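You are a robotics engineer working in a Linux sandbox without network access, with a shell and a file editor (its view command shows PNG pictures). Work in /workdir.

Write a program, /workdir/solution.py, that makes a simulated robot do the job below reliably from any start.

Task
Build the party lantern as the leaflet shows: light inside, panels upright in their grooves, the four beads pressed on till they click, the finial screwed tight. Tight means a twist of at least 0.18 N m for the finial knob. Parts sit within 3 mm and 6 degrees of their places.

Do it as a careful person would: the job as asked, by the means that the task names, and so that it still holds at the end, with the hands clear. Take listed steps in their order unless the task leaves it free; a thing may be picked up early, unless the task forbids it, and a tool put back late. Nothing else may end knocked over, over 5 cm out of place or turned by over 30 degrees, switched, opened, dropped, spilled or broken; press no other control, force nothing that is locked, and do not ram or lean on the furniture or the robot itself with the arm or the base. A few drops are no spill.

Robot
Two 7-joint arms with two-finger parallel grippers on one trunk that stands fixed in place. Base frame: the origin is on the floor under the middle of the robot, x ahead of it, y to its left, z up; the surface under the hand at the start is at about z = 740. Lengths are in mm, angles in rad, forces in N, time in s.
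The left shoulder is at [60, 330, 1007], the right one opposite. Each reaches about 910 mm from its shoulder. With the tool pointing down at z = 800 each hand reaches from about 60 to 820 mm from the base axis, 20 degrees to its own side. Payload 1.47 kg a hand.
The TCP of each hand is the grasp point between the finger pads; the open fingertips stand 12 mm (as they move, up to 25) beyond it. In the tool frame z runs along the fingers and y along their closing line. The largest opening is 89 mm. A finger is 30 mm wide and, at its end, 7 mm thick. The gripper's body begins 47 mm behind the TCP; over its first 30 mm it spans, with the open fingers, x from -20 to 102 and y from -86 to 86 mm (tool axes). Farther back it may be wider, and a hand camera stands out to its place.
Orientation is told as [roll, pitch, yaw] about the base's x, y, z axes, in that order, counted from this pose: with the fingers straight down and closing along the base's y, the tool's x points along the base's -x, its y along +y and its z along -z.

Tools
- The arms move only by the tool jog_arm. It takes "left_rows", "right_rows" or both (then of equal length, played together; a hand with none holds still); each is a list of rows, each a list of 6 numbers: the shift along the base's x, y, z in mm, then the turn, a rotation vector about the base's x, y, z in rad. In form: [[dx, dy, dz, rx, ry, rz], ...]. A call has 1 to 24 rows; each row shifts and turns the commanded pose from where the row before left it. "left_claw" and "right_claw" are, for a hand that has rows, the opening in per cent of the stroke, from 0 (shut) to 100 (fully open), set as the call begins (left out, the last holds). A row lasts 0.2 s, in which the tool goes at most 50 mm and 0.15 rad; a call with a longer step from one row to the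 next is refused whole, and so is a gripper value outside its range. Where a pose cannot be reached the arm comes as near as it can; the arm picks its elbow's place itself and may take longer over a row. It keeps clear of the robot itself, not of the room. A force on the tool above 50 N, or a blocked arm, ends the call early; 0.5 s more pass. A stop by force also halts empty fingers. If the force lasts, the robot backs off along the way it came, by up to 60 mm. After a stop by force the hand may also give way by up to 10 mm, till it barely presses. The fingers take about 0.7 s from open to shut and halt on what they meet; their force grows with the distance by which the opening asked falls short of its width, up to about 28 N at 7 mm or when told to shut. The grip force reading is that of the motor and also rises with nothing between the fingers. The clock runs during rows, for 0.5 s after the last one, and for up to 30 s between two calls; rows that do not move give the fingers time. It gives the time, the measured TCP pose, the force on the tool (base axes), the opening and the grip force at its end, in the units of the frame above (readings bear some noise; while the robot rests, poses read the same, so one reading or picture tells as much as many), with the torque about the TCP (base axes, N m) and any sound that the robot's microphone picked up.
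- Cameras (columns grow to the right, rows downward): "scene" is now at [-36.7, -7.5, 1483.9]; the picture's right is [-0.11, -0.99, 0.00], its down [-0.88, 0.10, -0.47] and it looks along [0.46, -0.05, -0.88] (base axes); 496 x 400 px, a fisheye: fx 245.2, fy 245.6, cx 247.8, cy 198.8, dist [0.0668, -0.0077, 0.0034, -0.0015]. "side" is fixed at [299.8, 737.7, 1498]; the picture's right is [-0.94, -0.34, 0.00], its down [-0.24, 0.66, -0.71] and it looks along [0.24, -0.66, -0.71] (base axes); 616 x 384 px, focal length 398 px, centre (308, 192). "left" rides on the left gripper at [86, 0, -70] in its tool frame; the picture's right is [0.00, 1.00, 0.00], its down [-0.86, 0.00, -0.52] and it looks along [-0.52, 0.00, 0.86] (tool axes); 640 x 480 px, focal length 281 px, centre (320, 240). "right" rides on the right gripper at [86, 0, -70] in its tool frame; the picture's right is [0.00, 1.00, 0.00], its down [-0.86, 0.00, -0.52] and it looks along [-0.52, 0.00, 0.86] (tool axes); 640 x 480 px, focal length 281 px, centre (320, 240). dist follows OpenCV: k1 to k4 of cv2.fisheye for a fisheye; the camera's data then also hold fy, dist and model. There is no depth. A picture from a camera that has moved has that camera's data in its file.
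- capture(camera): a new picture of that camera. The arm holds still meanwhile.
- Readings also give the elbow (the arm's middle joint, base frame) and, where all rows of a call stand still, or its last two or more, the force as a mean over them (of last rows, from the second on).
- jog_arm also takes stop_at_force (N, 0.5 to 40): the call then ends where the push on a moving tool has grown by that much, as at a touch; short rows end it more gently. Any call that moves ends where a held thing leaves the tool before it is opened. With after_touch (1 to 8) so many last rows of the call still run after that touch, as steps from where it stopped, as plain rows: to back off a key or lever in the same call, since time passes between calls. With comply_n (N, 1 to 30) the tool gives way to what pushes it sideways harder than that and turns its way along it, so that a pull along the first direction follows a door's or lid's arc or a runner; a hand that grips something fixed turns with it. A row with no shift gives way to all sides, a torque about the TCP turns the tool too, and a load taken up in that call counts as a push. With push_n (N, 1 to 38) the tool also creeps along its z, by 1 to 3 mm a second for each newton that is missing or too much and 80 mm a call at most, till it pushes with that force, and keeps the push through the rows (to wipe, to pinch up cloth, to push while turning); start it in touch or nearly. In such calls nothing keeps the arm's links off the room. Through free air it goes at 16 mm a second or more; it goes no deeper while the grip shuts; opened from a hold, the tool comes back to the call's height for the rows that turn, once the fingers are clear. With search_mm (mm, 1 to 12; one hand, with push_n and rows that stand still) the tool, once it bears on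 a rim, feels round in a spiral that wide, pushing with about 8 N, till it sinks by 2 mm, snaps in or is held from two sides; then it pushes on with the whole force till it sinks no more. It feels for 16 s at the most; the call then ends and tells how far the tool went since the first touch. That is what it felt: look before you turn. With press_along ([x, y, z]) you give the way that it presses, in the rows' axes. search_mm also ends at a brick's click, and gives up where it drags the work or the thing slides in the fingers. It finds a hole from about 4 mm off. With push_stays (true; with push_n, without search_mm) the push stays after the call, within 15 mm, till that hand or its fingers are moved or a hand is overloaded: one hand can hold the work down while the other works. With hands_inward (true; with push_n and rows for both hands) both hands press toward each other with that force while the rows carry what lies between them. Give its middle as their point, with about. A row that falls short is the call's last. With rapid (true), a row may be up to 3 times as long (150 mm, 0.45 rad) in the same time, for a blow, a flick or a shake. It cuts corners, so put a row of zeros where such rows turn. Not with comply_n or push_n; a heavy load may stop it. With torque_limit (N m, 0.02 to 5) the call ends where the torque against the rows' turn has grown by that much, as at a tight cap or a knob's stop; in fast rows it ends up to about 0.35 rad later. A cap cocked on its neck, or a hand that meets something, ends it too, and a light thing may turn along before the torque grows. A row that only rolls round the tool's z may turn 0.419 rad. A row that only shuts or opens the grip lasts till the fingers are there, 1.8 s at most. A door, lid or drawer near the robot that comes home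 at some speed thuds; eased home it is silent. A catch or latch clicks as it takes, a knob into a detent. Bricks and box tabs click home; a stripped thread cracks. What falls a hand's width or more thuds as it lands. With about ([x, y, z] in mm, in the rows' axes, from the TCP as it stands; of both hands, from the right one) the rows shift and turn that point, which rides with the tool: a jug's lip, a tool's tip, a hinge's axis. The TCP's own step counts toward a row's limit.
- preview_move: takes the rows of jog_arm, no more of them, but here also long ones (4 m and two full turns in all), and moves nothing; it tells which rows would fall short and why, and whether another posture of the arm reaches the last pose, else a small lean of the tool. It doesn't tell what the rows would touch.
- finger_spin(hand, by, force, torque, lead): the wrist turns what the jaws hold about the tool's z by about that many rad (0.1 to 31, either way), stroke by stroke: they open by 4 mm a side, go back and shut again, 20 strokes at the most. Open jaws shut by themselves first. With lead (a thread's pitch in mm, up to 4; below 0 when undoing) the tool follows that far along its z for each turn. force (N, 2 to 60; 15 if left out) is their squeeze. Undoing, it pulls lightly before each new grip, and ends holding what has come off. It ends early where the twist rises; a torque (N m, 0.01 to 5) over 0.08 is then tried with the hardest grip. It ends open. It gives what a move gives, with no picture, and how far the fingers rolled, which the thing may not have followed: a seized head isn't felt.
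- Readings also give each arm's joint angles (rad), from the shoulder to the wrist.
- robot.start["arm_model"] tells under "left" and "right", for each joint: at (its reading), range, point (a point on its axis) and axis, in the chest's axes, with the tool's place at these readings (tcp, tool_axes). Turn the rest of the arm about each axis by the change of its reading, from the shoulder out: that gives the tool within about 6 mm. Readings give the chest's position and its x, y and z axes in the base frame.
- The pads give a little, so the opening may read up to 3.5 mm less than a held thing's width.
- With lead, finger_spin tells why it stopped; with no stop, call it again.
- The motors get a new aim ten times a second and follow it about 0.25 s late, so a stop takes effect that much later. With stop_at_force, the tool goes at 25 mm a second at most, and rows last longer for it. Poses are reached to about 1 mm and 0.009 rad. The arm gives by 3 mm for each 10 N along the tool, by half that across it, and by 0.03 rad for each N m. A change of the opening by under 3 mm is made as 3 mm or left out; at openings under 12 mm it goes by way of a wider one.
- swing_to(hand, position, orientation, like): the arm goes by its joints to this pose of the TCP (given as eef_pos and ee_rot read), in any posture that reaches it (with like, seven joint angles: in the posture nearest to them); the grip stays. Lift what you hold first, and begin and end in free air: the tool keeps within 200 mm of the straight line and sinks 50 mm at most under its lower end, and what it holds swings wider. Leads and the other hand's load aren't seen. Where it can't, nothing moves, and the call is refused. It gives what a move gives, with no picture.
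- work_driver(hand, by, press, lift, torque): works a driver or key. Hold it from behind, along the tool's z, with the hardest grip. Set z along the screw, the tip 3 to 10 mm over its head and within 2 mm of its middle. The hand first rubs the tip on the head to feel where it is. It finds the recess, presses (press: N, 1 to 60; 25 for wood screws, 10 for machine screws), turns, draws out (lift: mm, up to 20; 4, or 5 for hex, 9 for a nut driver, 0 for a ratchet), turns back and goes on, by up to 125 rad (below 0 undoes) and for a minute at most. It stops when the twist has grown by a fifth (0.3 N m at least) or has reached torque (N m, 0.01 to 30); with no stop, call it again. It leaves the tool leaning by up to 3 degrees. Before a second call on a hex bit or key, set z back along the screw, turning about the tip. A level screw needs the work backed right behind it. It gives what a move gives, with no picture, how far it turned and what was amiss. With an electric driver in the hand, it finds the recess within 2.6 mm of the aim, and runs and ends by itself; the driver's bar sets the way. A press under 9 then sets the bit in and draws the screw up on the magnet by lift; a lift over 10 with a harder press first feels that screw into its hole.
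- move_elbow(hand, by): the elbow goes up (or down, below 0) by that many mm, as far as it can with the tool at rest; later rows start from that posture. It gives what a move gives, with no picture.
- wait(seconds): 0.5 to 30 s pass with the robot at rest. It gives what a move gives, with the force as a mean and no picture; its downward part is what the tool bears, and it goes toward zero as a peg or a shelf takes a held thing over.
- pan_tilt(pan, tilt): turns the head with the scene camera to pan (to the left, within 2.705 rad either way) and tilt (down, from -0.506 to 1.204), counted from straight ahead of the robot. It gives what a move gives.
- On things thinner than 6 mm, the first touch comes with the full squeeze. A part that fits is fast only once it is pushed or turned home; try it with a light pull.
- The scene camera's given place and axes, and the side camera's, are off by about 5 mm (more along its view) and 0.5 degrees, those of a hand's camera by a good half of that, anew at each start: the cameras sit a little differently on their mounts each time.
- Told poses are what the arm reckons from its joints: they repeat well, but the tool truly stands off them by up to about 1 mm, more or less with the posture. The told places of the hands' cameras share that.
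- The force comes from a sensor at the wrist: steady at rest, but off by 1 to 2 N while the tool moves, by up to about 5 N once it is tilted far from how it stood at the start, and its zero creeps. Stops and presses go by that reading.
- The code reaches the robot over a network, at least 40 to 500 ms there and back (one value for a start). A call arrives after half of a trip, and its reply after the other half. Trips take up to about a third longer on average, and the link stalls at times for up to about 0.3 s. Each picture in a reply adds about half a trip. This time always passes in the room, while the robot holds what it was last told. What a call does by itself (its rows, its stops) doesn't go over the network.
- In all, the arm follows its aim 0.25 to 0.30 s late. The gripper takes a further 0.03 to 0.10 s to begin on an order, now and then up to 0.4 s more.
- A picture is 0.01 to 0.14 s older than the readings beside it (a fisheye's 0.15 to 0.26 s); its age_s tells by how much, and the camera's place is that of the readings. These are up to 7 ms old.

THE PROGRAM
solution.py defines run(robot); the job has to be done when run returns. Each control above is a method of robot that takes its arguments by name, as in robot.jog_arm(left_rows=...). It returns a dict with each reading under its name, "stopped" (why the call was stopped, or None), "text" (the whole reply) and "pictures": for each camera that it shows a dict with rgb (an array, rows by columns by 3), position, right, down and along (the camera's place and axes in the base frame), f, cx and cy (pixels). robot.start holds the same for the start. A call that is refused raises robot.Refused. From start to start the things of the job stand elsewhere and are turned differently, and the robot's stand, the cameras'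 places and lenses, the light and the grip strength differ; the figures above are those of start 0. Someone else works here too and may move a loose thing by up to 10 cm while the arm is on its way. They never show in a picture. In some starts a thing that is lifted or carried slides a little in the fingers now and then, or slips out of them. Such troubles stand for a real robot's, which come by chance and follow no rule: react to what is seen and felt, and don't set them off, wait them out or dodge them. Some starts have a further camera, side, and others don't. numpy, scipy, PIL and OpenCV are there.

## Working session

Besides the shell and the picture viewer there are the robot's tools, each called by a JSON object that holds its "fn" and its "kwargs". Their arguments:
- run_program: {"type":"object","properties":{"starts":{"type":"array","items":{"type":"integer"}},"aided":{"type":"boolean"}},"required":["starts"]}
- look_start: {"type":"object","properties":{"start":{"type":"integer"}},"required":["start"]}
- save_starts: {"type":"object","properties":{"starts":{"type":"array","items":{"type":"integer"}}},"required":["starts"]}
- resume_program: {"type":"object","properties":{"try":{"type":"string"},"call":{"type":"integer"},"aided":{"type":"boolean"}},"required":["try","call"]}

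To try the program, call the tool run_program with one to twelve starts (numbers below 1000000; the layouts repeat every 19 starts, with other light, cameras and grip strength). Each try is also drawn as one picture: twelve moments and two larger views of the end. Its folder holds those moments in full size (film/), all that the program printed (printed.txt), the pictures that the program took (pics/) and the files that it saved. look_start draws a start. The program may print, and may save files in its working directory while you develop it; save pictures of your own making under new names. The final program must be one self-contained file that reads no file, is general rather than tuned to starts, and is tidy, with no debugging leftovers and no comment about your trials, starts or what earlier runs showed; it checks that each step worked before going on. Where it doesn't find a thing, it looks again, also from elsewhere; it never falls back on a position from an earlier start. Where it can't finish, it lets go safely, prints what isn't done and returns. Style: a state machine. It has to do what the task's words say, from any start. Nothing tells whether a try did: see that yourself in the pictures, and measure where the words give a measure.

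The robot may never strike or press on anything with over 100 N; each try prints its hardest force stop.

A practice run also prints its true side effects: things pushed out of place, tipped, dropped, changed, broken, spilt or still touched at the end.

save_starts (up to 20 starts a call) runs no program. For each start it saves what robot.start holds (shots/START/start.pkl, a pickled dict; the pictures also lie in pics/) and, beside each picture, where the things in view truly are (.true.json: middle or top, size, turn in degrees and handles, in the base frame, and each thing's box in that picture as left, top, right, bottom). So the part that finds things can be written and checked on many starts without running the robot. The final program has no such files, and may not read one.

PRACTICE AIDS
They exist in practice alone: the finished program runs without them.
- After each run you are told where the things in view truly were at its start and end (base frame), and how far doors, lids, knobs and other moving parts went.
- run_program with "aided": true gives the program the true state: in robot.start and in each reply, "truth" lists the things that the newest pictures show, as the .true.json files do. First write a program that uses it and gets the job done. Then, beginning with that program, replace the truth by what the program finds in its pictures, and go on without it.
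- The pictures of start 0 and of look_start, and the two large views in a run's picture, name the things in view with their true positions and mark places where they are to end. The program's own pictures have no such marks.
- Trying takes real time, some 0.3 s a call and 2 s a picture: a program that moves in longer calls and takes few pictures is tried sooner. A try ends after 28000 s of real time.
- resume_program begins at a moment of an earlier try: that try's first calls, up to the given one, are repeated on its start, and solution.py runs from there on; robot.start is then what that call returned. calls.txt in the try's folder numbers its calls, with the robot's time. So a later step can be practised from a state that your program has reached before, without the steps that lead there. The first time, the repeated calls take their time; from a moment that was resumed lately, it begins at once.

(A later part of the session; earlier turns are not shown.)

{"fn": "run_program", "kwargs": {"starts": [48,24,26,27,33,35,36,37,39,53,49,51]}}

```text
start 48: the program ran to its end; ended at 1089 s after 496 calls; force stops 0; side effects: none; picture: runs/017_start48/film.png
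truly, at the start (base frame, mm): lantern base middle [640.0, 0.0, 822.0], turned -90.0 degrees; battery light middle [491.0, -346.0, 772.0], turned -95.0 degrees; lantern post middle [510.0, 155.0, 804.0], turned -90.0 degrees; lantern post middle [570.0, 155.0, 804.0], turned -90.0 degrees; lantern post middle [630.0, 155.0, 804.0], turned -90.0 degrees; lantern post middle [690.0, 155.0, 804.0], turned -90.0 degrees; blossom panel middle [509.0, 285.0, 799.0], turned -90.0 degrees; blossom panel middle [569.0, 285.0, 799.0], turned -90.0 degrees; blossom panel middle [629.0, 285.0, 799.0], turned -90.0 degrees; blossom panel middle [689.0, 285.0, 799.0], turned -90.0 degrees; top frame middle [656.0, -229.0, 755.0], turned -91.0 degrees; large roof middle [484.0, -187.0, 804.0], turned 85.0 degrees; small roof middle [738.0, -387.0, 761.0], turned -121.0 degrees; corner bead middle [461.0, 335.0, 759.0], turned 25.0 degrees; corner bead middle [460.0, 133.0, 759.0], turned 81.0 degrees; corner bead middle [429.0, -42.0, 749.0], turned 87.0 degrees
truly, at the end (base frame, mm): lantern base middle [619.0, -18.0, 822.0], turned -94.0 degrees; battery light middle [620.0, -18.0, 792.0], turned -99.0 degrees; lantern post middle [560.0, -69.0, 816.0], turned -95.0 degrees; lantern post middle [567.0, 41.0, 816.0], turned -93.0 degrees; lantern post middle [670.0, -76.0, 816.0], turned -94.0 degrees; lantern post middle [677.0, 34.0, 816.0], turned -93.0 degrees; blossom panel middle [615.0, -73.0, 819.0], turned -4.0 degrees; blossom panel middle [565.0, -14.0, 819.0], turned 87.0 degrees; blossom panel middle [623.0, 37.0, 819.0], turned 176.0 degrees; blossom panel middle [675.0, -21.0, 819.0], turned -94.0 degrees; top frame middle [619.0, -18.0, 877.0], turned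 -4.0 degrees; large roof middle [619.0, -18.0, 930.0], turned 85.0 degrees; small roof middle [619.0, -18.0, 964.0], turned -95.0 degrees; corner bead middle [677.0, 34.0, 894.0], turned 3.0 degrees; corner bead middle [567.0, 41.0, 894.0], turned 77.0 degrees; corner bead middle [670.0, -76.0, 894.0], turned 27.0 degrees
carry: the right arm was stopped: stopped in row 24 (right hand): the held thing left the tool; the commanded pose is now the measured one
The lantern is built.

start 24: the program ran to its end; ended at 1530 s after 755 calls; force stops 0; side effects: none; picture: runs/017_start24/film.png
truly, at the start (base frame, mm): lantern base middle [440.0, -50.0, 822.0], turned -90.0 degrees; battery light middle [224.0, -388.0, 768.0], turned 93.0 degrees; lantern post middle [310.0, 105.0, 804.0], turned -90.0 degrees; lantern post middle [370.0, 105.0, 804.0], turned -90.0 degrees; lantern post middle [430.0, 105.0, 804.0], turned -90.0 degrees; lantern post middle [490.0, 105.0, 804.0], turned -90.0 degrees; blossom panel middle [309.0, 235.0, 799.0], turned -90.0 degrees; blossom panel middle [369.0, 235.0, 799.0], turned -90.0 degrees; blossom panel middle [429.0, 235.0, 799.0], turned -90.0 degrees; blossom panel middle [489.0, 235.0, 799.0], turned -90.0 degrees; top frame middle [478.0, -235.0, 755.0], turned -90.0 degrees; large roof middle [313.0, -245.0, 804.0], turned -90.0 degrees; small roof middle [699.0, -380.0, 753.0], turned 103.0 degrees; corner bead middle [395.0, 145.0, 759.0], turned 70.0 degrees; corner bead middle [227.0, 234.0, 750.0], turned -151.0 degrees; corner bead middle [266.0, 171.0, 759.0], turned -4.0 degrees
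truly, at the end (base frame, mm): lantern base middle [348.0, -5.0, 822.0], turned -83.0 degrees; battery light middle [348.0, -4.0, 792.0], turned -144.0 degrees; lantern post middle [287.0, 44.0, 816.0], turned -83.0 degrees; lantern post middle [300.0, -66.0, 816.0], turned -83.0 degrees; lantern post middle [397.0, 56.0, 816.0], turned -85.0 degrees; lantern post middle [409.0, -53.0, 816.0], turned -84.0 degrees; blossom panel middle [293.0, -11.0, 819.0], turned 97.0 degrees; blossom panel middle [342.0, 50.0, 819.0], turned 6.0 degrees; blossom panel middle [403.0, 2.0, 819.0], turned -83.0 degrees; blossom panel middle [355.0, -59.0, 819.0], turned 6.0 degrees; top frame middle [348.0, -5.0, 877.0], turned 6.0 degrees; large roof middle [348.0, -5.0, 930.0], turned -84.0 degrees; small roof middle [347.0, -4.0, 964.0], turned -174.0 degrees; corner bead middle [397.0, 56.0, 894.0], turned 35.0 degrees; corner bead middle [409.0, -53.0, 894.0], turned 139.0 degrees; corner bead middle [300.0, -66.0, 894.0], turned -15.0 degrees
measure: the views of the base don't agree
check: the light is not in its place
check: the light is not in its place
search: the light was not found
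seat: the panel stops 56 mm short of its place
check: the panel is not in its place
check: the finial is not in its place
relocate: the lantern is not in view
relocate: the lantern is not in view
Not done: finial (1)

start 26: the program ran to its end; ended at 1062 s after 538 calls; force stops 0; side effects: none; picture: runs/017_start26/film.png
truly, at the start (base frame, mm): lantern base middle [440.0, -50.0, 822.0], turned -90.0 degrees; battery light middle [244.0, -383.0, 772.0], turned 25.0 degrees; lantern post middle [310.0, 105.0, 804.0], turned -90.0 degrees; lantern post middle [370.0, 105.0, 804.0], turned -90.0 degrees; lantern post middle [430.0, 105.0, 804.0], turned -90.0 degrees; lantern post middle [490.0, 105.0, 804.0], turned -90.0 degrees; blossom panel middle [309.0, 235.0, 799.0], turned -90.0 degrees; blossom panel middle [369.0, 235.0, 799.0], turned -90.0 degrees; blossom panel middle [429.0, 235.0, 799.0], turned -90.0 degrees; blossom panel middle [489.0, 235.0, 799.0], turned -90.0 degrees; top frame middle [499.0, -222.0, 755.0], turned 85.0 degrees; large roof middle [310.0, -265.0, 804.0], turned 171.0 degrees; small roof middle [550.0, -372.0, 762.0], turned -103.0 degrees; corner bead middle [275.0, 161.0, 759.0], turned -14.0 degrees; corner bead middle [229.0, 162.0, 750.0], turned 112.0 degrees; corner bead middle [266.0, 100.0, 759.0], turned 98.0 degrees
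truly, at the end (base frame, mm): lantern base middle [440.0, -51.0, 822.0], turned -89.0 degrees; battery light middle [440.0, -51.0, 792.0], turned 119.0 degrees; lantern post middle [496.0, -105.0, 816.0], turned -90.0 degrees; lantern post middle [384.0, 3.0, 816.0], turned -89.0 degrees; lantern post middle [386.0, -107.0, 816.0], turned -90.0 degrees; lantern post middle [494.0, 5.0, 816.0], turned -88.0 degrees; blossom panel middle [441.0, -106.0, 819.0], turned 1.0 degrees; blossom panel middle [385.0, -52.0, 819.0], turned 91.0 degrees; blossom panel middle [439.0, 4.0, 819.0], turned 1.0 degrees; blossom panel middle [495.0, -50.0, 819.0], turned 91.0 degrees; top frame middle [440.0, -51.0, 877.0], turned 0.0 degrees; large roof middle [440.0, -51.0, 930.0], turned 179.0 degrees; small roof middle [441.0, -50.0, 964.0], turned -91.0 degrees; corner bead middle [494.0, 5.0, 894.0], turned -4.0 degrees; corner bead middle [496.0, -105.0, 894.0], turned 85.0 degrees; corner bead middle [384.0, 3.0, 894.0], turned 96.0 degrees
check: the top frame is not in its place
relocate: the left arm was stopped: stopped in row 9 (left hand): the held thing left the tool; the commanded pose is now the measured one
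The lantern is built.

start 27: the program ran to its end; ended at 975 s after 459 calls; force stops 0; side effects: none; picture: runs/017_start27/film.png
truly, at the start (base frame, mm): lantern base middle [389.0, -23.0, 822.0], turned 7.0 degrees; battery light middle [418.0, -406.0, 769.0], turned 7.0 degrees; lantern post middle [296.0, 143.0, 804.0], turned -91.0 degrees; lantern post middle [356.0, 143.0, 804.0], turned -91.0 degrees; lantern post middle [416.0, 142.0, 804.0], turned -91.0 degrees; lantern post middle [476.0, 141.0, 804.0], turned -91.0 degrees; blossom panel middle [296.0, 273.0, 799.0], turned -91.0 degrees; blossom panel middle [356.0, 273.0, 799.0], turned -91.0 degrees; blossom panel middle [416.0, 272.0, 799.0], turned -91.0 degrees; blossom panel middle [476.0, 271.0, 799.0], turned -91.0 degrees; top frame middle [459.0, -199.0, 755.0], turned -91.0 degrees; large roof middle [294.0, -207.0, 804.0], turned -91.0 degrees; small roof middle [624.0, -334.0, 753.0], turned -62.0 degrees; corner bead middle [367.0, 104.0, 759.0], turned 55.0 degrees; corner bead middle [274.0, -100.0, 759.0], turned 16.0 degrees; corner bead middle [237.0, 159.0, 759.0], turned 56.0 degrees
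truly, at the end (base frame, mm): lantern base middle [388.0, -23.0, 822.0], turned 7.0 degrees; battery light middle [389.0, -24.0, 792.0], turned 112.0 degrees; lantern post middle [340.0, -85.0, 816.0], turned -83.0 degrees; lantern post middle [326.0, 24.0, 816.0], turned -83.0 degrees; lantern post middle [435.0, 38.0, 816.0], turned -81.0 degrees; lantern post middle [450.0, -71.0, 816.0], turned -82.0 degrees; blossom panel middle [334.0, -31.0, 819.0], turned 97.0 degrees; blossom panel middle [381.0, 30.0, 819.0], turned 7.0 degrees; blossom panel middle [443.0, -17.0, 819.0], turned 97.0 degrees; blossom panel middle [395.0, -79.0, 819.0], turned 7.0 degrees; top frame middle [388.0, -23.0, 877.0], turned 7.0 degrees; large roof middle [388.0, -23.0, 930.0], turned -84.0 degrees; small roof middle [388.0, -24.0, 964.0], turned 6.0 degrees; corner bead middle [326.0, 24.0, 894.0], turned 92.0 degrees; corner bead middle [340.0, -85.0, 894.0], turned -17.0 degrees; corner bead middle [449.0, -71.0, 894.0], turned 56.0 degrees
grasp: the light is not between the fingers
The lantern is built.

start 33: the program ran to its end; ended at 912 s after 452 calls; force stops 0; side effects: none; picture: runs/017_start33/film.png
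truly, at the start (base frame, mm): lantern base middle [427.0, 26.0, 822.0], turned -90.0 degrees; battery light middle [328.0, -293.0, 772.0], turned 84.0 degrees; lantern post middle [295.0, 180.0, 804.0], turned -90.0 degrees; lantern post middle [355.0, 180.0, 804.0], turned -90.0 degrees; lantern post middle [415.0, 181.0, 804.0], turned -90.0 degrees; lantern post middle [475.0, 181.0, 804.0], turned -90.0 degrees; blossom panel middle [293.0, 310.0, 799.0], turned -90.0 degrees; blossom panel middle [353.0, 310.0, 799.0], turned -90.0 degrees; blossom panel middle [413.0, 311.0, 799.0], turned -90.0 degrees; blossom panel middle [473.0, 311.0, 799.0], turned -90.0 degrees; top frame middle [466.0, -159.0, 755.0], turned -90.0 degrees; large roof middle [301.0, -170.0, 804.0], turned -90.0 degrees; small roof middle [539.0, -340.0, 762.0], turned -81.0 degrees; corner bead middle [226.0, 327.0, 759.0], turned -12.0 degrees; corner bead middle [286.0, 23.0, 759.0], turned -176.0 degrees; corner bead middle [391.0, 143.0, 759.0], turned 165.0 degrees
truly, at the end (base frame, mm): lantern base middle [428.0, 26.0, 822.0], turned -89.0 degrees; battery light middle [428.0, 26.0, 792.0], turned 144.0 degrees; lantern post middle [484.0, -28.0, 816.0], turned -89.0 degrees; lantern post middle [372.0, 80.0, 816.0], turned -89.0 degrees; lantern post middle [374.0, -30.0, 816.0], turned -90.0 degrees; lantern post middle [482.0, 82.0, 816.0], turned -89.0 degrees; blossom panel middle [428.0, -29.0, 819.0], turned 1.0 degrees; blossom panel middle [373.0, 26.0, 819.0], turned 91.0 degrees; blossom panel middle [427.0, 81.0, 819.0], turned 1.0 degrees; blossom panel middle [484.0, 27.0, 819.0], turned 91.0 degrees; top frame middle [428.0, 26.0, 877.0], turned 0.0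 degrees; large roof middle [428.0, 27.0, 930.0], turned -90.0 degrees; small roof middle [428.0, 27.0, 964.0], turned 0.0 degrees; corner bead middle [483.0, -28.0, 894.0], turned -114.0 degrees; corner bead middle [372.0, 80.0, 894.0], turned -25.0 degrees; corner bead middle [482.0, 82.0, 894.0], turned 89.0 degrees
The lantern is built.

start 35: the program ran to its end; ended at 881 s after 466 calls; force stops 0; side effects: none; picture: runs/017_start35/film.png
truly, at the start (base frame, mm): lantern base middle [580.0, 83.0, 822.0], turned -92.0 degrees; battery light middle [397.0, -210.0, 772.0], turned 148.0 degrees; lantern post middle [455.0, 242.0, 804.0], turned -92.0 degrees; lantern post middle [515.0, 240.0, 804.0], turned -92.0 degrees; lantern post middle [575.0, 238.0, 804.0], turned -92.0 degrees; lantern post middle [635.0, 236.0, 804.0], turned -92.0 degrees; blossom panel middle [458.0, 372.0, 799.0], turned -92.0 degrees; blossom panel middle [518.0, 370.0, 799.0], turned -92.0 degrees; blossom panel middle [578.0, 368.0, 799.0], turned -92.0 degrees; blossom panel middle [638.0, 366.0, 799.0], turned -92.0 degrees; top frame middle [612.0, -103.0, 755.0], turned -92.0 degrees; large roof middle [447.0, -108.0, 804.0], turned -92.0 degrees; small roof middle [643.0, -309.0, 761.0], turned 152.0 degrees; corner bead middle [439.0, -13.0, 759.0], turned 122.0 degrees; corner bead middle [398.0, 82.0, 759.0], turned 63.0 degrees; corner bead middle [495.0, 189.0, 759.0], turned -43.0 degrees
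truly, at the end (base frame, mm): lantern base middle [580.0, 83.0, 822.0], turned -92.0 degrees; battery light middle [581.0, 84.0, 792.0], turned -142.0 degrees; lantern post middle [634.0, 26.0, 816.0], turned -92.0 degrees; lantern post middle [528.0, 141.0, 816.0], turned -2.0 degrees; lantern post middle [524.0, 31.0, 816.0], turned 177.0 degrees; lantern post middle [638.0, 137.0, 816.0], turned -1.0 degrees; blossom panel middle [579.0, 28.0, 819.0], turned -2.0 degrees; blossom panel middle [526.0, 86.0, 819.0], turned 88.0 degrees; blossom panel middle [583.0, 139.0, 819.0], turned 178.0 degrees; blossom panel middle [636.0, 81.0, 819.0], turned -92.0 degrees; top frame middle [581.0, 83.0, 877.0], turned 88.0 degrees; large roof middle [581.0, 83.0, 930.0], turned -93.0 degrees; small roof middle [582.0, 83.0, 964.0], turned 177.0 degrees; corner bead middle [527.0, 140.0, 894.0], turned -117.0 degrees; corner bead middle [524.0, 30.0, 894.0], turned 17.0 degrees; corner bead middle [637.0, 137.0, 894.0], turned 71.0 degrees
carry: the right arm was stopped: stopped in row 6 (right hand): the held thing left the tool; the commanded pose is now the measured one
The lantern is built.

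start 36: the program ran to its end; ended at 1006 s after 459 calls; force stops 0; side effects: none; picture: runs/017_start36/film.png
truly, at the start (base frame, mm): lantern base middle [453.0, 88.0, 822.0], turned 178.0 degrees; battery light middle [412.0, -297.0, 772.0], turned -70.0 degrees; lantern post middle [358.0, 211.0, 804.0], turned -88.0 degrees; lantern post middle [418.0, 213.0, 804.0], turned -88.0 degrees; lantern post middle [478.0, 215.0, 804.0], turned -88.0 degrees; lantern post middle [538.0, 217.0, 804.0], turned -88.0 degrees; blossom panel middle [352.0, 341.0, 799.0], turned -88.0 degrees; blossom panel middle [412.0, 343.0, 799.0], turned -88.0 degrees; blossom panel middle [472.0, 345.0, 799.0], turned -88.0 degrees; blossom panel middle [532.0, 347.0, 799.0], turned -88.0 degrees; top frame middle [537.0, -123.0, 755.0], turned -88.0 degrees; large roof middle [343.0, -162.0, 804.0], turned -176.0 degrees; small roof middle [578.0, -288.0, 762.0], turned -100.0 degrees; corner bead middle [317.0, 275.0, 759.0], turned -137.0 degrees; corner bead middle [294.0, 60.0, 759.0], turned -93.0 degrees; corner bead middle [404.0, 266.0, 759.0], turned 104.0 degrees
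truly, at the end (base frame, mm): lantern base middle [455.0, 87.0, 822.0], turned 178.0 degrees; battery light middle [455.0, 86.0, 792.0], turned -11.0 degrees; lantern post middle [398.0, 34.0, 816.0], turned -93.0 degrees; lantern post middle [402.0, 144.0, 816.0], turned -93.0 degrees; lantern post middle [508.0, 30.0, 816.0], turned -92.0 degrees; lantern post middle [512.0, 140.0, 816.0], turned -92.0 degrees; blossom panel middle [453.0, 32.0, 819.0], turned -2.0 degrees; blossom panel middle [399.0, 89.0, 819.0], turned 88.0 degrees; blossom panel middle [457.0, 141.0, 819.0], turned -2.0 degrees; blossom panel middle [511.0, 85.0, 819.0], turned -92.0 degrees; top frame middle [455.0, 87.0, 877.0], turned -92.0 degrees; large roof middle [455.0, 87.0, 930.0], turned 176.0 degrees; small roof middle [456.0, 87.0, 964.0], turned -94.0 degrees; corner bead middle [508.0, 30.0, 894.0], turned -150.0 degrees; corner bead middle [398.0, 34.0, 894.0], turned -92.0 degrees; corner bead middle [512.0, 140.0, 894.0], turned 35.0 degrees
The lantern is built.

start 37: the program ran to its end; ended at 907 s after 468 calls; force stops 0; side effects: none; picture: runs/017_start37/film.png
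truly, at the start (base frame, mm): lantern base middle [436.0, 32.0, 822.0], turned -21.0 degrees; battery light middle [322.0, -323.0, 772.0], turned -13.0 degrees; lantern post middle [310.0, 155.0, 804.0], turned -90.0 degrees; lantern post middle [370.0, 155.0, 804.0], turned -90.0 degrees; lantern post middle [430.0, 155.0, 804.0], turned -90.0 degrees; lantern post middle [490.0, 155.0, 804.0], turned -90.0 degrees; blossom panel middle [309.0, 285.0, 799.0], turned -90.0 degrees; blossom panel middle [369.0, 285.0, 799.0], turned -90.0 degrees; blossom panel middle [429.0, 285.0, 799.0], turned -90.0 degrees; blossom panel middle [489.0, 285.0, 799.0], turned -90.0 degrees; top frame middle [518.0, -163.0, 755.0], turned 1.0 degrees; large roof middle [283.0, -174.0, 804.0], turned -90.0 degrees; small roof middle [519.0, -369.0, 762.0], turned 168.0 degrees; corner bead middle [307.0, 364.0, 759.0], turned -122.0 degrees; corner bead middle [286.0, 263.0, 759.0], turned 4.0 degrees; corner bead middle [227.0, 184.0, 750.0], turned 123.0 degrees
truly, at the end (base frame, mm): lantern base middle [437.0, 33.0, 822.0], turned -20.0 degrees; battery light middle [437.0, 33.0, 792.0], turned 26.0 degrees; lantern post middle [470.0, -38.0, 816.0], turned -109.0 degrees; lantern post middle [366.0, 0.0, 816.0], turned 160.0 degrees; lantern post middle [404.0, 104.0, 816.0], turned -108.0 degrees; lantern post middle [507.0, 66.0, 816.0], turned -21.0 degrees; blossom panel middle [418.0, -18.0, 819.0], turned -20.0 degrees; blossom panel middle [386.0, 52.0, 819.0], turned 70.0 degrees; blossom panel middle [456.0, 85.0, 819.0], turned 160.0 degrees; top frame middle [437.0, 33.0, 877.0], turned 159.0 degrees; large roof middle [437.0, 33.0, 930.0], turned -112.0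 degrees; small roof middle [438.0, 33.0, 964.0], turned -112.0 degrees; corner bead middle [470.0, -38.0, 894.0], turned -88.0 degrees; corner bead middle [366.0, 0.0, 894.0], turned 11.0 degrees; corner bead middle [507.0, 66.0, 894.0], turned -67.0 degrees; finial knob middle [437.0, 33.0, 995.0], turned -39.0 degrees
The lantern is built.

start 39: the program ran to its end; ended at 930 s after 495 calls; force stops 0; side effects: none; picture: runs/017_start39/film.png
truly, at the start (base frame, mm): lantern base middle [435.0, 17.0, 822.0], turned -89.0 degrees; battery light middle [317.0, -345.0, 772.0], turned -120.0 degrees; lantern post middle [301.0, 169.0, 804.0], turned -89.0 degrees; lantern post middle [361.0, 171.0, 804.0], turned -89.0 degrees; lantern post middle [421.0, 172.0, 804.0], turned -89.0 degrees; lantern post middle [481.0, 174.0, 804.0], turned -89.0 degrees; blossom panel middle [296.0, 299.0, 799.0], turned -89.0 degrees; blossom panel middle [356.0, 300.0, 799.0], turned -89.0 degrees; blossom panel middle [416.0, 302.0, 799.0], turned -89.0 degrees; blossom panel middle [476.0, 304.0, 799.0], turned -89.0 degrees; top frame middle [478.0, -167.0, 755.0], turned -89.0 degrees; large roof middle [289.0, -192.0, 804.0], turned -95.0 degrees; small roof middle [458.0, -361.0, 762.0], turned 176.0 degrees; corner bead middle [230.0, 244.0, 759.0], turned 90.0 degrees; corner bead middle [311.0, 135.0, 759.0], turned 160.0 degrees; corner bead middle [222.0, 60.0, 749.0], turned -90.0 degrees
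truly, at the end (base frame, mm): lantern base middle [436.0, 18.0, 822.0], turned -87.0 degrees; battery light middle [437.0, 19.0, 792.0], turned -49.0 degrees; lantern post middle [494.0, -33.0, 816.0], turned -88.0 degrees; lantern post middle [378.0, 71.0, 816.0], turned -87.0 degrees; lantern post middle [384.0, -39.0, 816.0], turned -86.0 degrees; lantern post middle [488.0, 77.0, 816.0], turned -86.0 degrees; blossom panel middle [439.0, -36.0, 819.0], turned 3.0 degrees; blossom panel middle [381.0, 16.0, 819.0], turned 93.0 degrees; blossom panel middle [433.0, 73.0, 819.0], turned 3.0 degrees; blossom panel middle [492.0, 22.0, 819.0], turned 93.0 degrees; top frame middle [436.0, 19.0, 877.0], turned 3.0 degrees; large roof middle [436.0, 19.0, 930.0], turned -88.0 degrees; small roof middle [437.0, 19.0, 964.0], turned -178.0 degrees; corner bead middle [384.0, -40.0, 894.0], turned -7.0 degrees; corner bead middle [378.0, 70.0, 894.0], turned -107.0 degrees; corner bead middle [494.0, -33.0, 894.0], turned 92.0 degrees
grasp: the top frame is not between the fingers
The lantern is built.

start 53: the program ran to its end; ended at 936 s after 459 calls; force stops 0; side effects: none; picture: runs/017_start53/film.png
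truly, at the start (base frame, mm): lantern base middle [583.0, 10.0, 822.0], turned 87.0 degrees; battery light middle [571.0, -362.0, 772.0], turned -70.0 degrees; lantern post middle [465.0, 120.0, 804.0], turned -90.0 degrees; lantern post middle [525.0, 119.0, 804.0], turned -90.0 degrees; lantern post middle [585.0, 119.0, 804.0], turned -90.0 degrees; lantern post middle [645.0, 118.0, 804.0], turned -90.0 degrees; blossom panel middle [464.0, 250.0, 799.0], turned -90.0 degrees; blossom panel middle [524.0, 249.0, 799.0], turned -90.0 degrees; blossom panel middle [584.0, 249.0, 799.0], turned -90.0 degrees; blossom panel middle [644.0, 248.0, 799.0], turned -90.0 degrees; top frame middle [652.0, -208.0, 755.0], turned 172.0 degrees; large roof middle [465.0, -230.0, 804.0], turned -90.0 degrees; small roof middle [678.0, -369.0, 762.0], turned 21.0 degrees; corner bead middle [379.0, 150.0, 750.0], turned -34.0 degrees; corner bead middle [486.0, 322.0, 759.0], turned 2.0 degrees; corner bead middle [475.0, -77.0, 759.0], turned -179.0 degrees
truly, at the end (base frame, mm): lantern base middle [583.0, 9.0, 822.0], turned 87.0 degrees; lantern post middle [526.0, -44.0, 816.0], turned 179.0 degrees; lantern post middle [531.0, 66.0, 816.0], turned -93.0 degrees; lantern post middle [636.0, -49.0, 816.0], turned -94.0 degrees; lantern post middle [641.0, 61.0, 816.0], turned -93.0 degrees; blossom panel middle [580.0, -46.0, 819.0], turned -3.0 degrees; blossom panel middle [529.0, 11.0, 819.0], turned 87.0 degrees; blossom panel middle [586.0, 64.0, 819.0], turned -3.0 degrees; blossom panel middle [639.0, 7.0, 819.0], turned 87.0 degrees; top frame middle [583.0, 9.0, 877.0], turned 177.0 degrees; large roof middle [583.0, 9.0, 930.0], turned -95.0 degrees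; small roof middle [583.0, 8.0, 964.0], turned 85.0 degrees; corner bead middle [526.0, -44.0, 894.0], turned -8.0 degrees; corner bead middle [641.0, 61.0, 894.0], turned -73.0 degrees; corner bead middle [531.0, 66.0, 894.0], turned 147.0 degrees; corner bead middle [636.0, -49.0, 894.0], turned -176.0 degrees
The lantern is built.

start 49: the program ran to its end; ended at 1167 s after 524 calls; force stops 0; side effects: none; picture: runs/017_start49/film.png
truly, at the start (base frame, mm): lantern base middle [494.0, 17.0, 822.0], turned -23.0 degrees; battery light middle [371.0, -299.0, 772.0], turned 2.0 degrees; lantern post middle [360.0, 155.0, 804.0], turned -90.0 degrees; lantern post middle [420.0, 155.0, 804.0], turned -90.0 degrees; lantern post middle [480.0, 155.0, 804.0], turned -90.0 degrees; lantern post middle [540.0, 155.0, 804.0], turned -90.0 degrees; blossom panel middle [359.0, 285.0, 799.0], turned -90.0 degrees; blossom panel middle [419.0, 285.0, 799.0], turned -90.0 degrees; blossom panel middle [479.0, 285.0, 799.0], turned -90.0 degrees; blossom panel middle [539.0, 285.0, 799.0], turned -90.0 degrees; top frame middle [525.0, -204.0, 755.0], turned -90.0 degrees; large roof middle [372.0, -187.0, 804.0], turned -90.0 degrees; small roof middle [679.0, -394.0, 753.0], turned 146.0 degrees; corner bead middle [276.0, -16.0, 750.0], turned 176.0 degrees; corner bead middle [311.0, 296.0, 759.0], turned -32.0 degrees; corner bead middle [326.0, 113.0, 759.0], turned -69.0 degrees
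truly, at the end (base frame, mm): lantern base middle [496.0, 18.0, 822.0], turned -23.0 degrees; battery light middle [497.0, 18.0, 792.0], turned 38.0 degrees; lantern post middle [525.0, -54.0, 816.0], turned -23.0 degrees; lantern post middle [424.0, -11.0, 816.0], turned -23.0 degrees; lantern post middle [466.0, 90.0, 816.0], turned -111.0 degrees; lantern post middle [568.0, 48.0, 816.0], turned -22.0 degrees; blossom panel middle [475.0, -33.0, 819.0], turned -23.0 degrees; blossom panel middle [446.0, 40.0, 819.0], turned -113.0 degrees; blossom panel middle [517.0, 70.0, 819.0], turned 157.0 degrees; blossom panel middle [547.0, -3.0, 819.0], turned -113.0 degrees; top frame middle [496.0, 18.0, 877.0], turned -24.0 degrees; large roof middle [496.0, 18.0, 930.0], turned -115.0 degrees; small roof middle [496.0, 19.0, 964.0], turned 155.0 degrees; corner bead middle [466.0, 90.0, 894.0], turned 133.0 degrees; corner bead middle [525.0, -54.0, 894.0], turned -50.0 degrees; corner bead middle [568.0, 48.0, 894.0], turned -78.0 degrees
grasp: the fingers met something beside the bead
The lantern is built.

start 51: the program ran to its end; ended at 1007 s after 466 calls; force stops 0; side effects: none; picture: runs/017_start51/film.png
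truly, at the start (base frame, mm): lantern base middle [513.0, 22.0, 822.0], turned 82.0 degrees; battery light middle [414.0, -345.0, 772.0], turned -93.0 degrees; lantern post middle [414.0, 165.0, 804.0], turned -89.0 degrees; lantern post middle [474.0, 167.0, 804.0], turned -89.0 degrees; lantern post middle [534.0, 168.0, 804.0], turned -89.0 degrees; lantern post middle [594.0, 169.0, 804.0], turned -89.0 degrees; blossom panel middle [411.0, 295.0, 799.0], turned -89.0 degrees; blossom panel middle [471.0, 296.0, 799.0], turned -89.0 degrees; blossom panel middle [531.0, 298.0, 799.0], turned -89.0 degrees; blossom panel middle [591.0, 299.0, 799.0], turned -89.0 degrees; top frame middle [589.0, -171.0, 755.0], turned -89.0 degrees; large roof middle [424.0, -184.0, 804.0], turned -89.0 degrees; small roof middle [663.0, -375.0, 761.0], turned 104.0 degrees; corner bead middle [379.0, 141.0, 759.0], turned -145.0 degrees; corner bead middle [330.0, -9.0, 750.0], turned 174.0 degrees; corner bead middle [361.0, 211.0, 759.0], turned -84.0 degrees
truly, at the end (base frame, mm): lantern base middle [514.0, 21.0, 822.0], turned 84.0 degrees; battery light middle [515.0, 20.0, 792.0], turned -45.0 degrees; lantern post middle [454.0, -28.0, 816.0], turned 173.0 degrees; lantern post middle [466.0, 81.0, 816.0], turned -5.0 degrees; lantern post middle [563.0, -40.0, 816.0], turned -97.0 degrees; lantern post middle [575.0, 70.0, 816.0], turned -6.0 degrees; blossom panel middle [509.0, -34.0, 819.0], turned -7.0 degrees; blossom panel middle [460.0, 27.0, 819.0], turned 83.0 degrees; blossom panel middle [521.0, 75.0, 819.0], turned 174.0 degrees; blossom panel middle [570.0, 15.0, 819.0], turned -96.0 degrees; top frame middle [515.0, 21.0, 877.0], turned -7.0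 degrees; large roof middle [514.0, 21.0, 930.0], turned -98.0 degrees; small roof middle [515.0, 21.0, 964.0], turned 172.0 degrees; corner bead middle [575.0, 69.0, 894.0], turned -139.0 degrees; corner bead middle [454.0, -28.0, 894.0], turned 95.0 degrees; corner bead middle [466.0, 81.0, 894.0], turned -92.0 degrees
grasp: the fingers met something beside the bead
The lantern is built.
```

```bash
cd /workdir; rm -rf src_v4; cp -r src src_v4; python3 lg.py '017_start*' -g 'TROUBLE|pressed (31|38|more)|slid|searched' -w 130 | cut -c1-140 | head -120
```

```text
# 017_start24
8  TROUBLE the views of the base don't agree
182  TROUBLE the light was not found
355  slid (-3.1,-0.4,87.7 y0.2 t0.2) 0.94 0.56 238
362  searched 87.03 [0.4 1.4 5.7]
364  searched 77.68 [-0.5 0.5 0.1]
366  searched 71.57 [-0.6 0.1 0.1]
368  searched 68.18 [-2.0 4.0 8.8]
370  searched 58.33 [0 0.2 0.8]
372  searched 56.25 [-6.3 -4.6 9.5]
372  TROUBLE the panel stops 56 mm short of its place
376  slid (8.4,-0.5,90.1 y-0.0 t10.3) 0.79 0.52 238
379  slid (1.7,-0.5,112.9 y-0.2 t1.2) 0.78 0.66 166
388  searched 47.09 [-0.9 0.8 0.4]
390  searched 42.11 [-0.6 0.8 0.7]
392  searched 36.05 [-0.2 0.4 0.2]
394  searched -22.60 [0 -2.5 2.6]
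414  slid (16.5,-0.1,90.1 y-0.2 t0.3) 0.93 0.40 219
439  slid (-3.8,-0.6,87.7 y0.2 t0.2) 0.86 0.52 226
442  slid (-3.0,-0.2,87.3 y0.1 t2.5) 0.82 0.79 198
587  pressed 31 -0.00 [-1.7 1.9 29.7] True
647  slid (10.2,-0.0,23.5 y-0.0 t70.0) 0.57 0.42 81
672  slid (1.2,0.0,25.1 y-0.0 t0.0) 0.78 0.71 86
718  TROUBLE the lantern is not in view
741  TROUBLE the lantern is not in view
# 017_start26
287  TROUBLE the left arm was stopped: stopped in row 9 (left hand): the held thing left the tool; the commanded pose is now the measu
318  slid (-1.8,53.6,30.4 y-0.1 t0.1) 0.78 0.70 254
379  pressed 31 0.62 [-1.2 2.2 30.8] True
# 017_start27
35  TROUBLE the light is not between the fingers
277  pressed 31 0.59 [-0.2 -0.6 30.5] True
# 017_start33
179  slid (0.7,0.6,92.6 y-0.2 t0.3) 0.89 0.73 211
# 017_start35
225  TROUBLE the right arm was stopped: stopped in row 6 (right hand): the held thing left the tool; the commanded pose is now the mea
# 017_start36
141  slid (-1.9,0.2,99.0 y-0.2 t0.3) 0.93 0.54 187
207  slid (-0.1,-0.0,80.8 y-0.0 t1.2) 0.74 0.79 293
353  pressed 31 0.38 [-1.0 1.5 30.7] True
399  slid (-0.8,-0.0,45.0 y-0.1 t0.0) 0.68 0.48 175
# 017_start37
164  slid (-1.3,-0.0,93.1 y0.1 t0.1) 0.89 0.68 204
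190  slid (-0.0,0.1,99.9 y-0.1 t0.2) 0.93 0.73 184
332  pressed 31 0.27 [-2.0 2.6 30.9] True
# 017_start39
205  slid (-1.0,-0.4,82.8 y0.3 t1.7) 0.87 0.71 289
224  TROUBLE the top frame is not between the fingers
278  pressed 31 0.59 [-1.5 -2.8 31.9] True
# 017_start48
238  slid (-1.1,53.4,33.7 y-0.0 t1.1) 0.86 0.80 260
273  pressed 31 1.32 [-0.6 0.2 30.2] True
349  TROUBLE the right arm was stopped: stopped in row 24 (right hand): the held thing left the tool; the commanded pose is now the me
# 017_start49
202  slid (-1.7,-0.1,81.8 y0.0 t0.4) 0.78 0.59 292
260  pressed 31 0.85 [-2.6 1.3 31.2] True
274  TROUBLE the fingers met something beside the bead
# 017_start51
198  slid (-0.4,-0.4,82.0 y0.1 t1.4) 0.85 0.66 290
305  TROUBLE the fingers met something beside the bead
432  slid (-15.8,-0.1,25.4 y0.0 t60.0) 0.77 0.69 76
# 017_start53
201  slid (-2.0,-0.1,82.9 y0.0 t1.4) 0.71 0.80 284
325  pressed 31 0.20 [0.1 1.1 30.2] True
```

```bash
cd /workdir; python3 lg.py 017_start24 0 130 -q -w 170 | head -120
```

```text
# 017_start24
 find lantern (440.3,-49.4,750.5 y-0.0 t1.2) 0.56 (440.5,-49.4,750.6 y-0.0 t1.2) 0.56 (482.6,-234.4,738.3 y0.6 t2.4) 0.29 (440.2,-49.4,750.5 y-0.0 t1.2) 0.56
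 find lantern (362.9,-11.0,745.1 y-0.1 t0.2) 0.82 (362.6,-18.2,734.7 y10.6 t1.1) 0.30 (361.0,-15.1,748.5 y5.8 t0.2) 0.33 (364.2,-10.8,741.6 y-0.1 t0.6) 0.59
 calibrated left (364.7,-12.9,748.0 y-0.2 t0.0) 0.06 [0.053 1.8 -3.5 -3.7 1.1 1.4]
 TROUBLE the views of the base don't agree
 find lantern (366.6,-15.1,744.9 y-0.1 t0.2) 0.85 (366.2,-12.1,740.2 y-2.5 t1.5) 0.53 (366.6,-15.1,744.9 y-0.1 t0.2) 0.85 (366.9,-9.5,743.6 y-0.7 t1.2) 0.44
 calibrated left (364.3,-13.5,748.3 y-0.2 t0.0) 0.83 [0.091 1.6 -3.4 -4.3 -0.207 0.189]
 find lantern (363.2,-11.7,748.9 y-0.1 t0.2) 0.89 (363.2,-11.8,748.9 y-0.1 t0.2) 0.89 (363.9,-12.2,748.0 y0.9 t1.0) 0.50 (353.8,2.0,742.0 y-9.7 t0.3) 0.25
 calibrated right (364.9,-12.8,748.7 y-0.2 t0.1) 0.86 [1.4 0.998 -0.222 3.6 2.2 0.44]
 store (310.0,105.6,748.5 y0.6 t0.4) 0.49 (370.0,105.2,748.5 y0.9 t0.1) 0.42 (430.0,105.6,748.5 y0.9 t0.1) 0.37
 found large roof (313.4,-244.2,749.0 y0.0 t0.0) 0.91
 found top frame (478.2,-234.1,749.0 y0.1 t0.0) 0.92
 found small roof (698.1,-379.0,740.0 y13.6 t0.0) 0.64
 found bead (298.1,160.9,749.0 y-4.0 t0.0) 0.85
 found bead (266.1,171.8,749.0 y3.4 t0.0) 0.83
 found bead (394.9,145.9,749.0 y-2.1 t0.0) 0.74
 found bead (227.1,234.7,740.0 y169.7 t0.0) 0.69
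 found finial (419.1,-370.5,761.9 y136.2 t90.0) 0.66
 found light (231.3,-385.1,747.3 y-0.9 t16.8) 0.54
 inspected light (232.4,-387.9,747.9 y-2.0 t20.2) 0.70 0.66 headroom 1.30
40 preview_move L[-77.3 -880.7 -245.1 0.122 -0.347 -1.4]x9 -> left hand would fall short: row 7, 8, 9 (row 7: the arm would meet the other arm; short by 164.0 mm and 0.0 
 plan light left 10.17 lean 0.00 0.90 (223.0,-380.0,779.6 y74.4 t20.2) (364.9,-4.8,801.7 y89.8 t0.1) no
41 preview_move L[-79.2 -880.4 -245.8 0.076 -0.348 -1.1]x9 -> left hand would fall short: row 7, 8, 9 (row 7: the arm would meet the other arm; short by 181.0 mm and 0.0 
 plan light left 10.17 lean 0.00 0.90 (221.1,-379.7,778.9 y89.4 t20.2) (364.9,-4.8,801.7 y89.8 t0.1) no
42 preview_move L[-75.5 -881.5 -245.2 0.168 -0.347 -1.7]x9 -> left hand would fall short: row 7, 8, 9 (row 7: the arm would meet the other arm; short by 74.0 mm and 0.0 r
 plan light left 10.21 lean 0.00 0.90 (224.8,-380.9,780.3 y59.4 t20.2) (364.9,-4.8,801.7 y89.8 t0.1) no
43 preview_move L[-81.1 -880.6 -245.1 0.03 -0.348 -0.889]x9 -> left hand would fall short: row 7, 8, 9 (row 7: the arm would meet the other arm; short by 183.0 mm and 0.0
 plan light left 10.22 lean 0.00 0.90 (219.1,-380.0,778.2 y104.4 t20.2) (364.9,-4.8,801.7 y89.8 t0.1) no
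44 preview_move L[-73.9 -882.8 -246.2 0.214 -0.346 -1.9]x9 -> left hand would fall short: row 7, 8, 9 (row 7: the arm would meet the other arm; short by 48.0 mm and 0.0 r
 plan light left 10.30 lean 0.00 0.90 (226.3,-382.1,780.8 y44.4 t20.2) (364.9,-4.8,801.7 y89.8 t0.1) no
45 preview_move L[-83.0 -881.4 -245.2 -0.016 -0.348 -0.633]x9 -> left hand would fall short: row 7, 8, 9 (row 7: the arm would meet the other arm; short by 166.0 mm and 0
 plan light left 10.31 lean 0.00 0.90 (217.3,-380.8,777.5 y119.4 t20.2) (364.9,-4.8,801.7 y89.8 t0.1) no
46 preview_move L[-84.5 -882.7 -246.2 -0.062 -0.348 -0.377]x9 -> left hand would fall short: row 7, 8, 9 (row 7: the arm would meet the other arm; short by 95.0 mm and 0.
 plan light left 10.45 lean 0.00 0.90 (215.7,-382.0,776.9 y134.4 t20.2) (364.9,-4.8,801.7 y89.8 t0.1) no
47 preview_move L[-85.5 -890.6 -249.1 0.066 -0.261 -2.2]x9 -> left hand would fall short: row 7, 8, 9 (row 7: the arm would meet the other arm; short by 159.0 mm and 0.0 
 plan light left 10.60 lean 10.00 1.50 (214.8,-390.0,784.2 y28.5 t12.6) (364.9,-17.4,808.8 y89.8 t9.9) no
48 preview_move L[-85.7 -884.3 -247.8 -0.109 -0.348 -0.12]x9 -> left hand would fall short: row 7, 8, 9 (row 7: the arm would meet the other arm; short by 126.0 mm and 0.
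 plan light left 10.62 lean 0.00 0.90 (214.5,-383.7,776.5 y149.4 t20.2) (364.9,-4.8,801.7 y89.8 t0.1) no
49 preview_move L[-85.5 -890.6 -249.1 -0.25 -0.127 0.916]x9 -> left hand would fall short: row 8 (row 8: the arm would meet the other arm; short by 27.0 mm and 0.0 rad; a
 plan light left 11.04 lean 10.00 1.50 (214.8,-390.0,784.2 y-151.5 t12.6) (364.9,-8.3,808.8 y89.8 t10.1) no
50 preview_move L[-85.9 -889.5 -251.3 0.118 -0.217 -2.5]x9 -> left hand would fall short: row 7, 8, 9 (row 7: the arm would meet the other arm; short by 182.0 mm and 0.0 
 plan light left 11.12 lean 10.00 1.50 (214.4,-388.9,784.0 y13.9 t10.9) (364.9,-17.4,808.8 y89.8 t9.9) no
51 preview_move L[-85.7 -884.3 -247.8 0.442 -0.341 -3.2]x9 -> left hand would fall short: row 7, 8, 9 (row 7: the arm would meet the other arm; short by 182.0 mm and 0.0 
 plan light left 11.31 lean 0.00 0.90 (214.5,-383.7,776.5 y-30.6 t20.2) (364.9,-20.8,801.7 y89.8 t0.1) no
52 preview_move L[-85.9 -889.5 -251.3 -0.173 -0.15 0.667]x9 -> left hand would fall short: row 8 (row 8: the arm would meet the other arm; short by 32.0 mm and 0.0 rad; a
 plan light left 11.48 lean 10.00 1.50 (214.4,-388.9,784.0 y-166.1 t10.9) (364.9,-8.3,808.8 y89.8 t10.1) no
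53 preview_move L[-84.8 -891.6 -247.6 -0.336 -0.109 1.2]x9 -> left hand would fall short: row 8, 9 (row 8: the arm would meet the other arm; short by 47.0 mm and 0.0 rad;
 plan light left 11.52 lean 10.00 1.50 (215.4,-390.9,784.4 y-136.9 t14.9) (364.9,-8.3,808.8 y89.8 t10.1) no
54 preview_move L[-77.6 -889.6 -249.5 0.533 -0.56 -2.9]x9 -> left hand would fall short: row 7, 8, 9 (row 7: the arm would meet the other arm; short by 209.0 mm and 0.0 r
 plan light left 11.70 lean 10.00 1.50 (222.6,-388.9,787.1 y-16.1 t30.0) (364.9,-8.3,808.8 y89.8 t10.1) no
55 preview_move L[-77.6 -889.6 -249.5 -0.27 -0.495 0.097]x9 -> left hand would fall short: row 7, 8, 9 (row 7: the arm would meet the other arm; short by 146.0 mm and 0.0
 plan light left 11.89 lean 10.00 1.50 (222.6,-388.9,787.1 y163.9 t30.0) (364.9,-17.4,808.8 y89.8 t9.9) no
56 preview_move L[-74.4 -888.4 -252.3 0.514 -0.516 -2.6]x9 -> left hand would fall short: row 7, 8, 9 (row 7: the arm would meet the other arm; short by 216.0 mm and 0.0 
 plan light left 12.26 lean 10.00 0.90 (225.8,-387.8,781.9 y-0.6 t30.2) (366.4,-7.4,802.9 y74.8 t10.1) no
57 preview_move L[-84.5 -882.7 -246.2 0.489 -0.34 -3.5]x9 -> left hand would fall short: row 7, 8, 9 (row 7: the arm would meet the other arm; short by 160.0 mm and 0.0 r
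 plan light left 12.26 lean 0.00 0.90 (215.7,-382.0,776.9 y-45.6 t20.2) (364.9,-20.8,801.7 y89.8 t0.1) no
58 preview_move L[-83.9 -892.3 -246.9 -0.428 -0.098 1.4]x9 -> left hand would fall short: row 7, 8, 9 (row 7: the arm would meet the other arm; short by 144.0 mm and 0.0 
 plan light left 12.51 lean 10.00 1.50 (216.3,-391.7,784.7 y-122.1 t17.4) (364.9,-8.3,808.8 y89.8 t10.1) no
59 preview_move L[-74.4 -888.4 -252.3 -0.299 -0.52 0.353]x9 -> left hand would fall short: row 7, 8, 9 (row 7: the arm would meet the other arm; short by 144.0 mm and 0.0
 plan light left 12.53 lean 10.00 0.90 (225.8,-387.8,781.9 y179.4 t30.2) (363.4,-18.3,802.9 y74.8 t9.9) no
 plan light right 3.86 lean 30.00 0.50 (227.5,-389.5,779.4 y165.8 t11.6) (507.3,-370.2,780.3 y-150.0 t30.0) ok
 track light (232.7,-387.4,747.9 y-0.7 t20.2) 0.65 133 moved 0.56
 track light (233.0,-387.8,747.7 y-1.3 t20.2) 0.59 121 moved 0.55
 held (10.7,-0.0,31.2 y-0.0 t30.0) 0.59 0.52 120
 held (10.2,-0.2,31.6 y-0.0 t30.0) 0.65 0.64 124
 inspected light (501.5,-373.6,749.0 y4.9 t0.0) 0.55 0.73 headroom 0.00
 plan light right 0.57 lean 0.00 0.00 (501.5,-373.6,782.0 y109.9 t0.0) (364.9,-12.8,801.7 y179.8 t0.1) ok
 track light (501.6,-373.1,749.2 y4.0 t0.0) 0.66 137 moved 0.52
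 track light (501.3,-372.4,749.3 y3.7 t0.0) 0.70 139 moved 0.73
 held (-0.1,-0.0,32.6 y-0.0 t0.0) 0.60 0.68 135
 held (0.4,-0.0,32.2 y-0.0 t0.0) 0.64 0.60 135
 lantern (364.9,-12.7,748.8 y-0.2 t0.1) 0.87 589
 error [0.146 -0.077 -0.336 -4.7 -1.1 0.643]
 settled [0.146 -0.077 -0.336 -4.7 -1.1 0.643]
96 R[0 0 -136.8 0 0 0]x12 saf=6 -> t174.5 [364.8 -13.1 802.2] [-0.006 -0.002 3.1] F[0.3 0.2 0.4] T[-0.04 0.03 0] o37.2 STOP stopped in row 12 (right hand): the force on t
 lowered 1.19 [0.3 0.2 0.4]
 lantern (365.0,-12.6,748.6 y-0.2 t0.1) 0.88 408
 checked (-0.5,-0.6,1.8 y-0.0 t0.1) 0.50 116
 lantern (364.6,-13.0,749.1 y-0.1 t0.1) 0.92 625
 checked (-0.7,-0.2,1.1 y0.0 t0.1) 0.63 105
 inspected light (365.6,-12.9,770.7 y177.8 t2.2) 0.52 0.82 headroom 20.93
 plan light right 1.00 lean 0.00 0.00 (365.3,-11.6,803.7 y177.8 t2.2) (364.6,-13.1,802.1 y179.9 t0.1) ok
 track light (365.6,-12.8,770.8 y179.0 t2.2) 0.49 117 moved 0.03
 track light (365.4,-13.3,770.5 y-178.0 t2.2) 0.48 114 moved 0.52
 held (-0.0,0.2,33.1 y-0.0 t0.2) 0.61 0.58 137
 held (-0.2,0.1,33.3 y-0.0 t0.3) 0.61 0.64 137
 lantern (365.0,-12.5,748.9 y-0.1 t0.1) 0.91 578
 error [1.2 -0.295 0.019 3.0 1.2 4.3]
 settled [0.07 -0.031 -0.173 2.0 -0.008 3.6]
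121 R[0 0 -136.7 0 0 0]x12 saf=6 -> t211.6 [365.4 -12.8 803.8] [0.004 0 3.1] F[0.3 0.1 0.1] T[-0.01 0.03 0] o37.6 STOP stopped in row 12 (right hand): the force on the to
 lowered 1.57 [0.3 0.1 0.1]
 lantern (364.9,-12.6,748.5 y-0.1 t0.0) 0.88 408
 checked (-0.6,-0.4,2.2 y0.0 t0.1) 0.45 120
 lantern (364.8,-12.5,748.8 y-0.1 t0.2) 0.90 627
 checked (-0.7,-0.2,2.0 y-0.0 t0.0) 0.49 104
 inspected light (365.7,-12.7,770.9 y178.5 t2.1) 0.45 0.82 headroom 21.15
```

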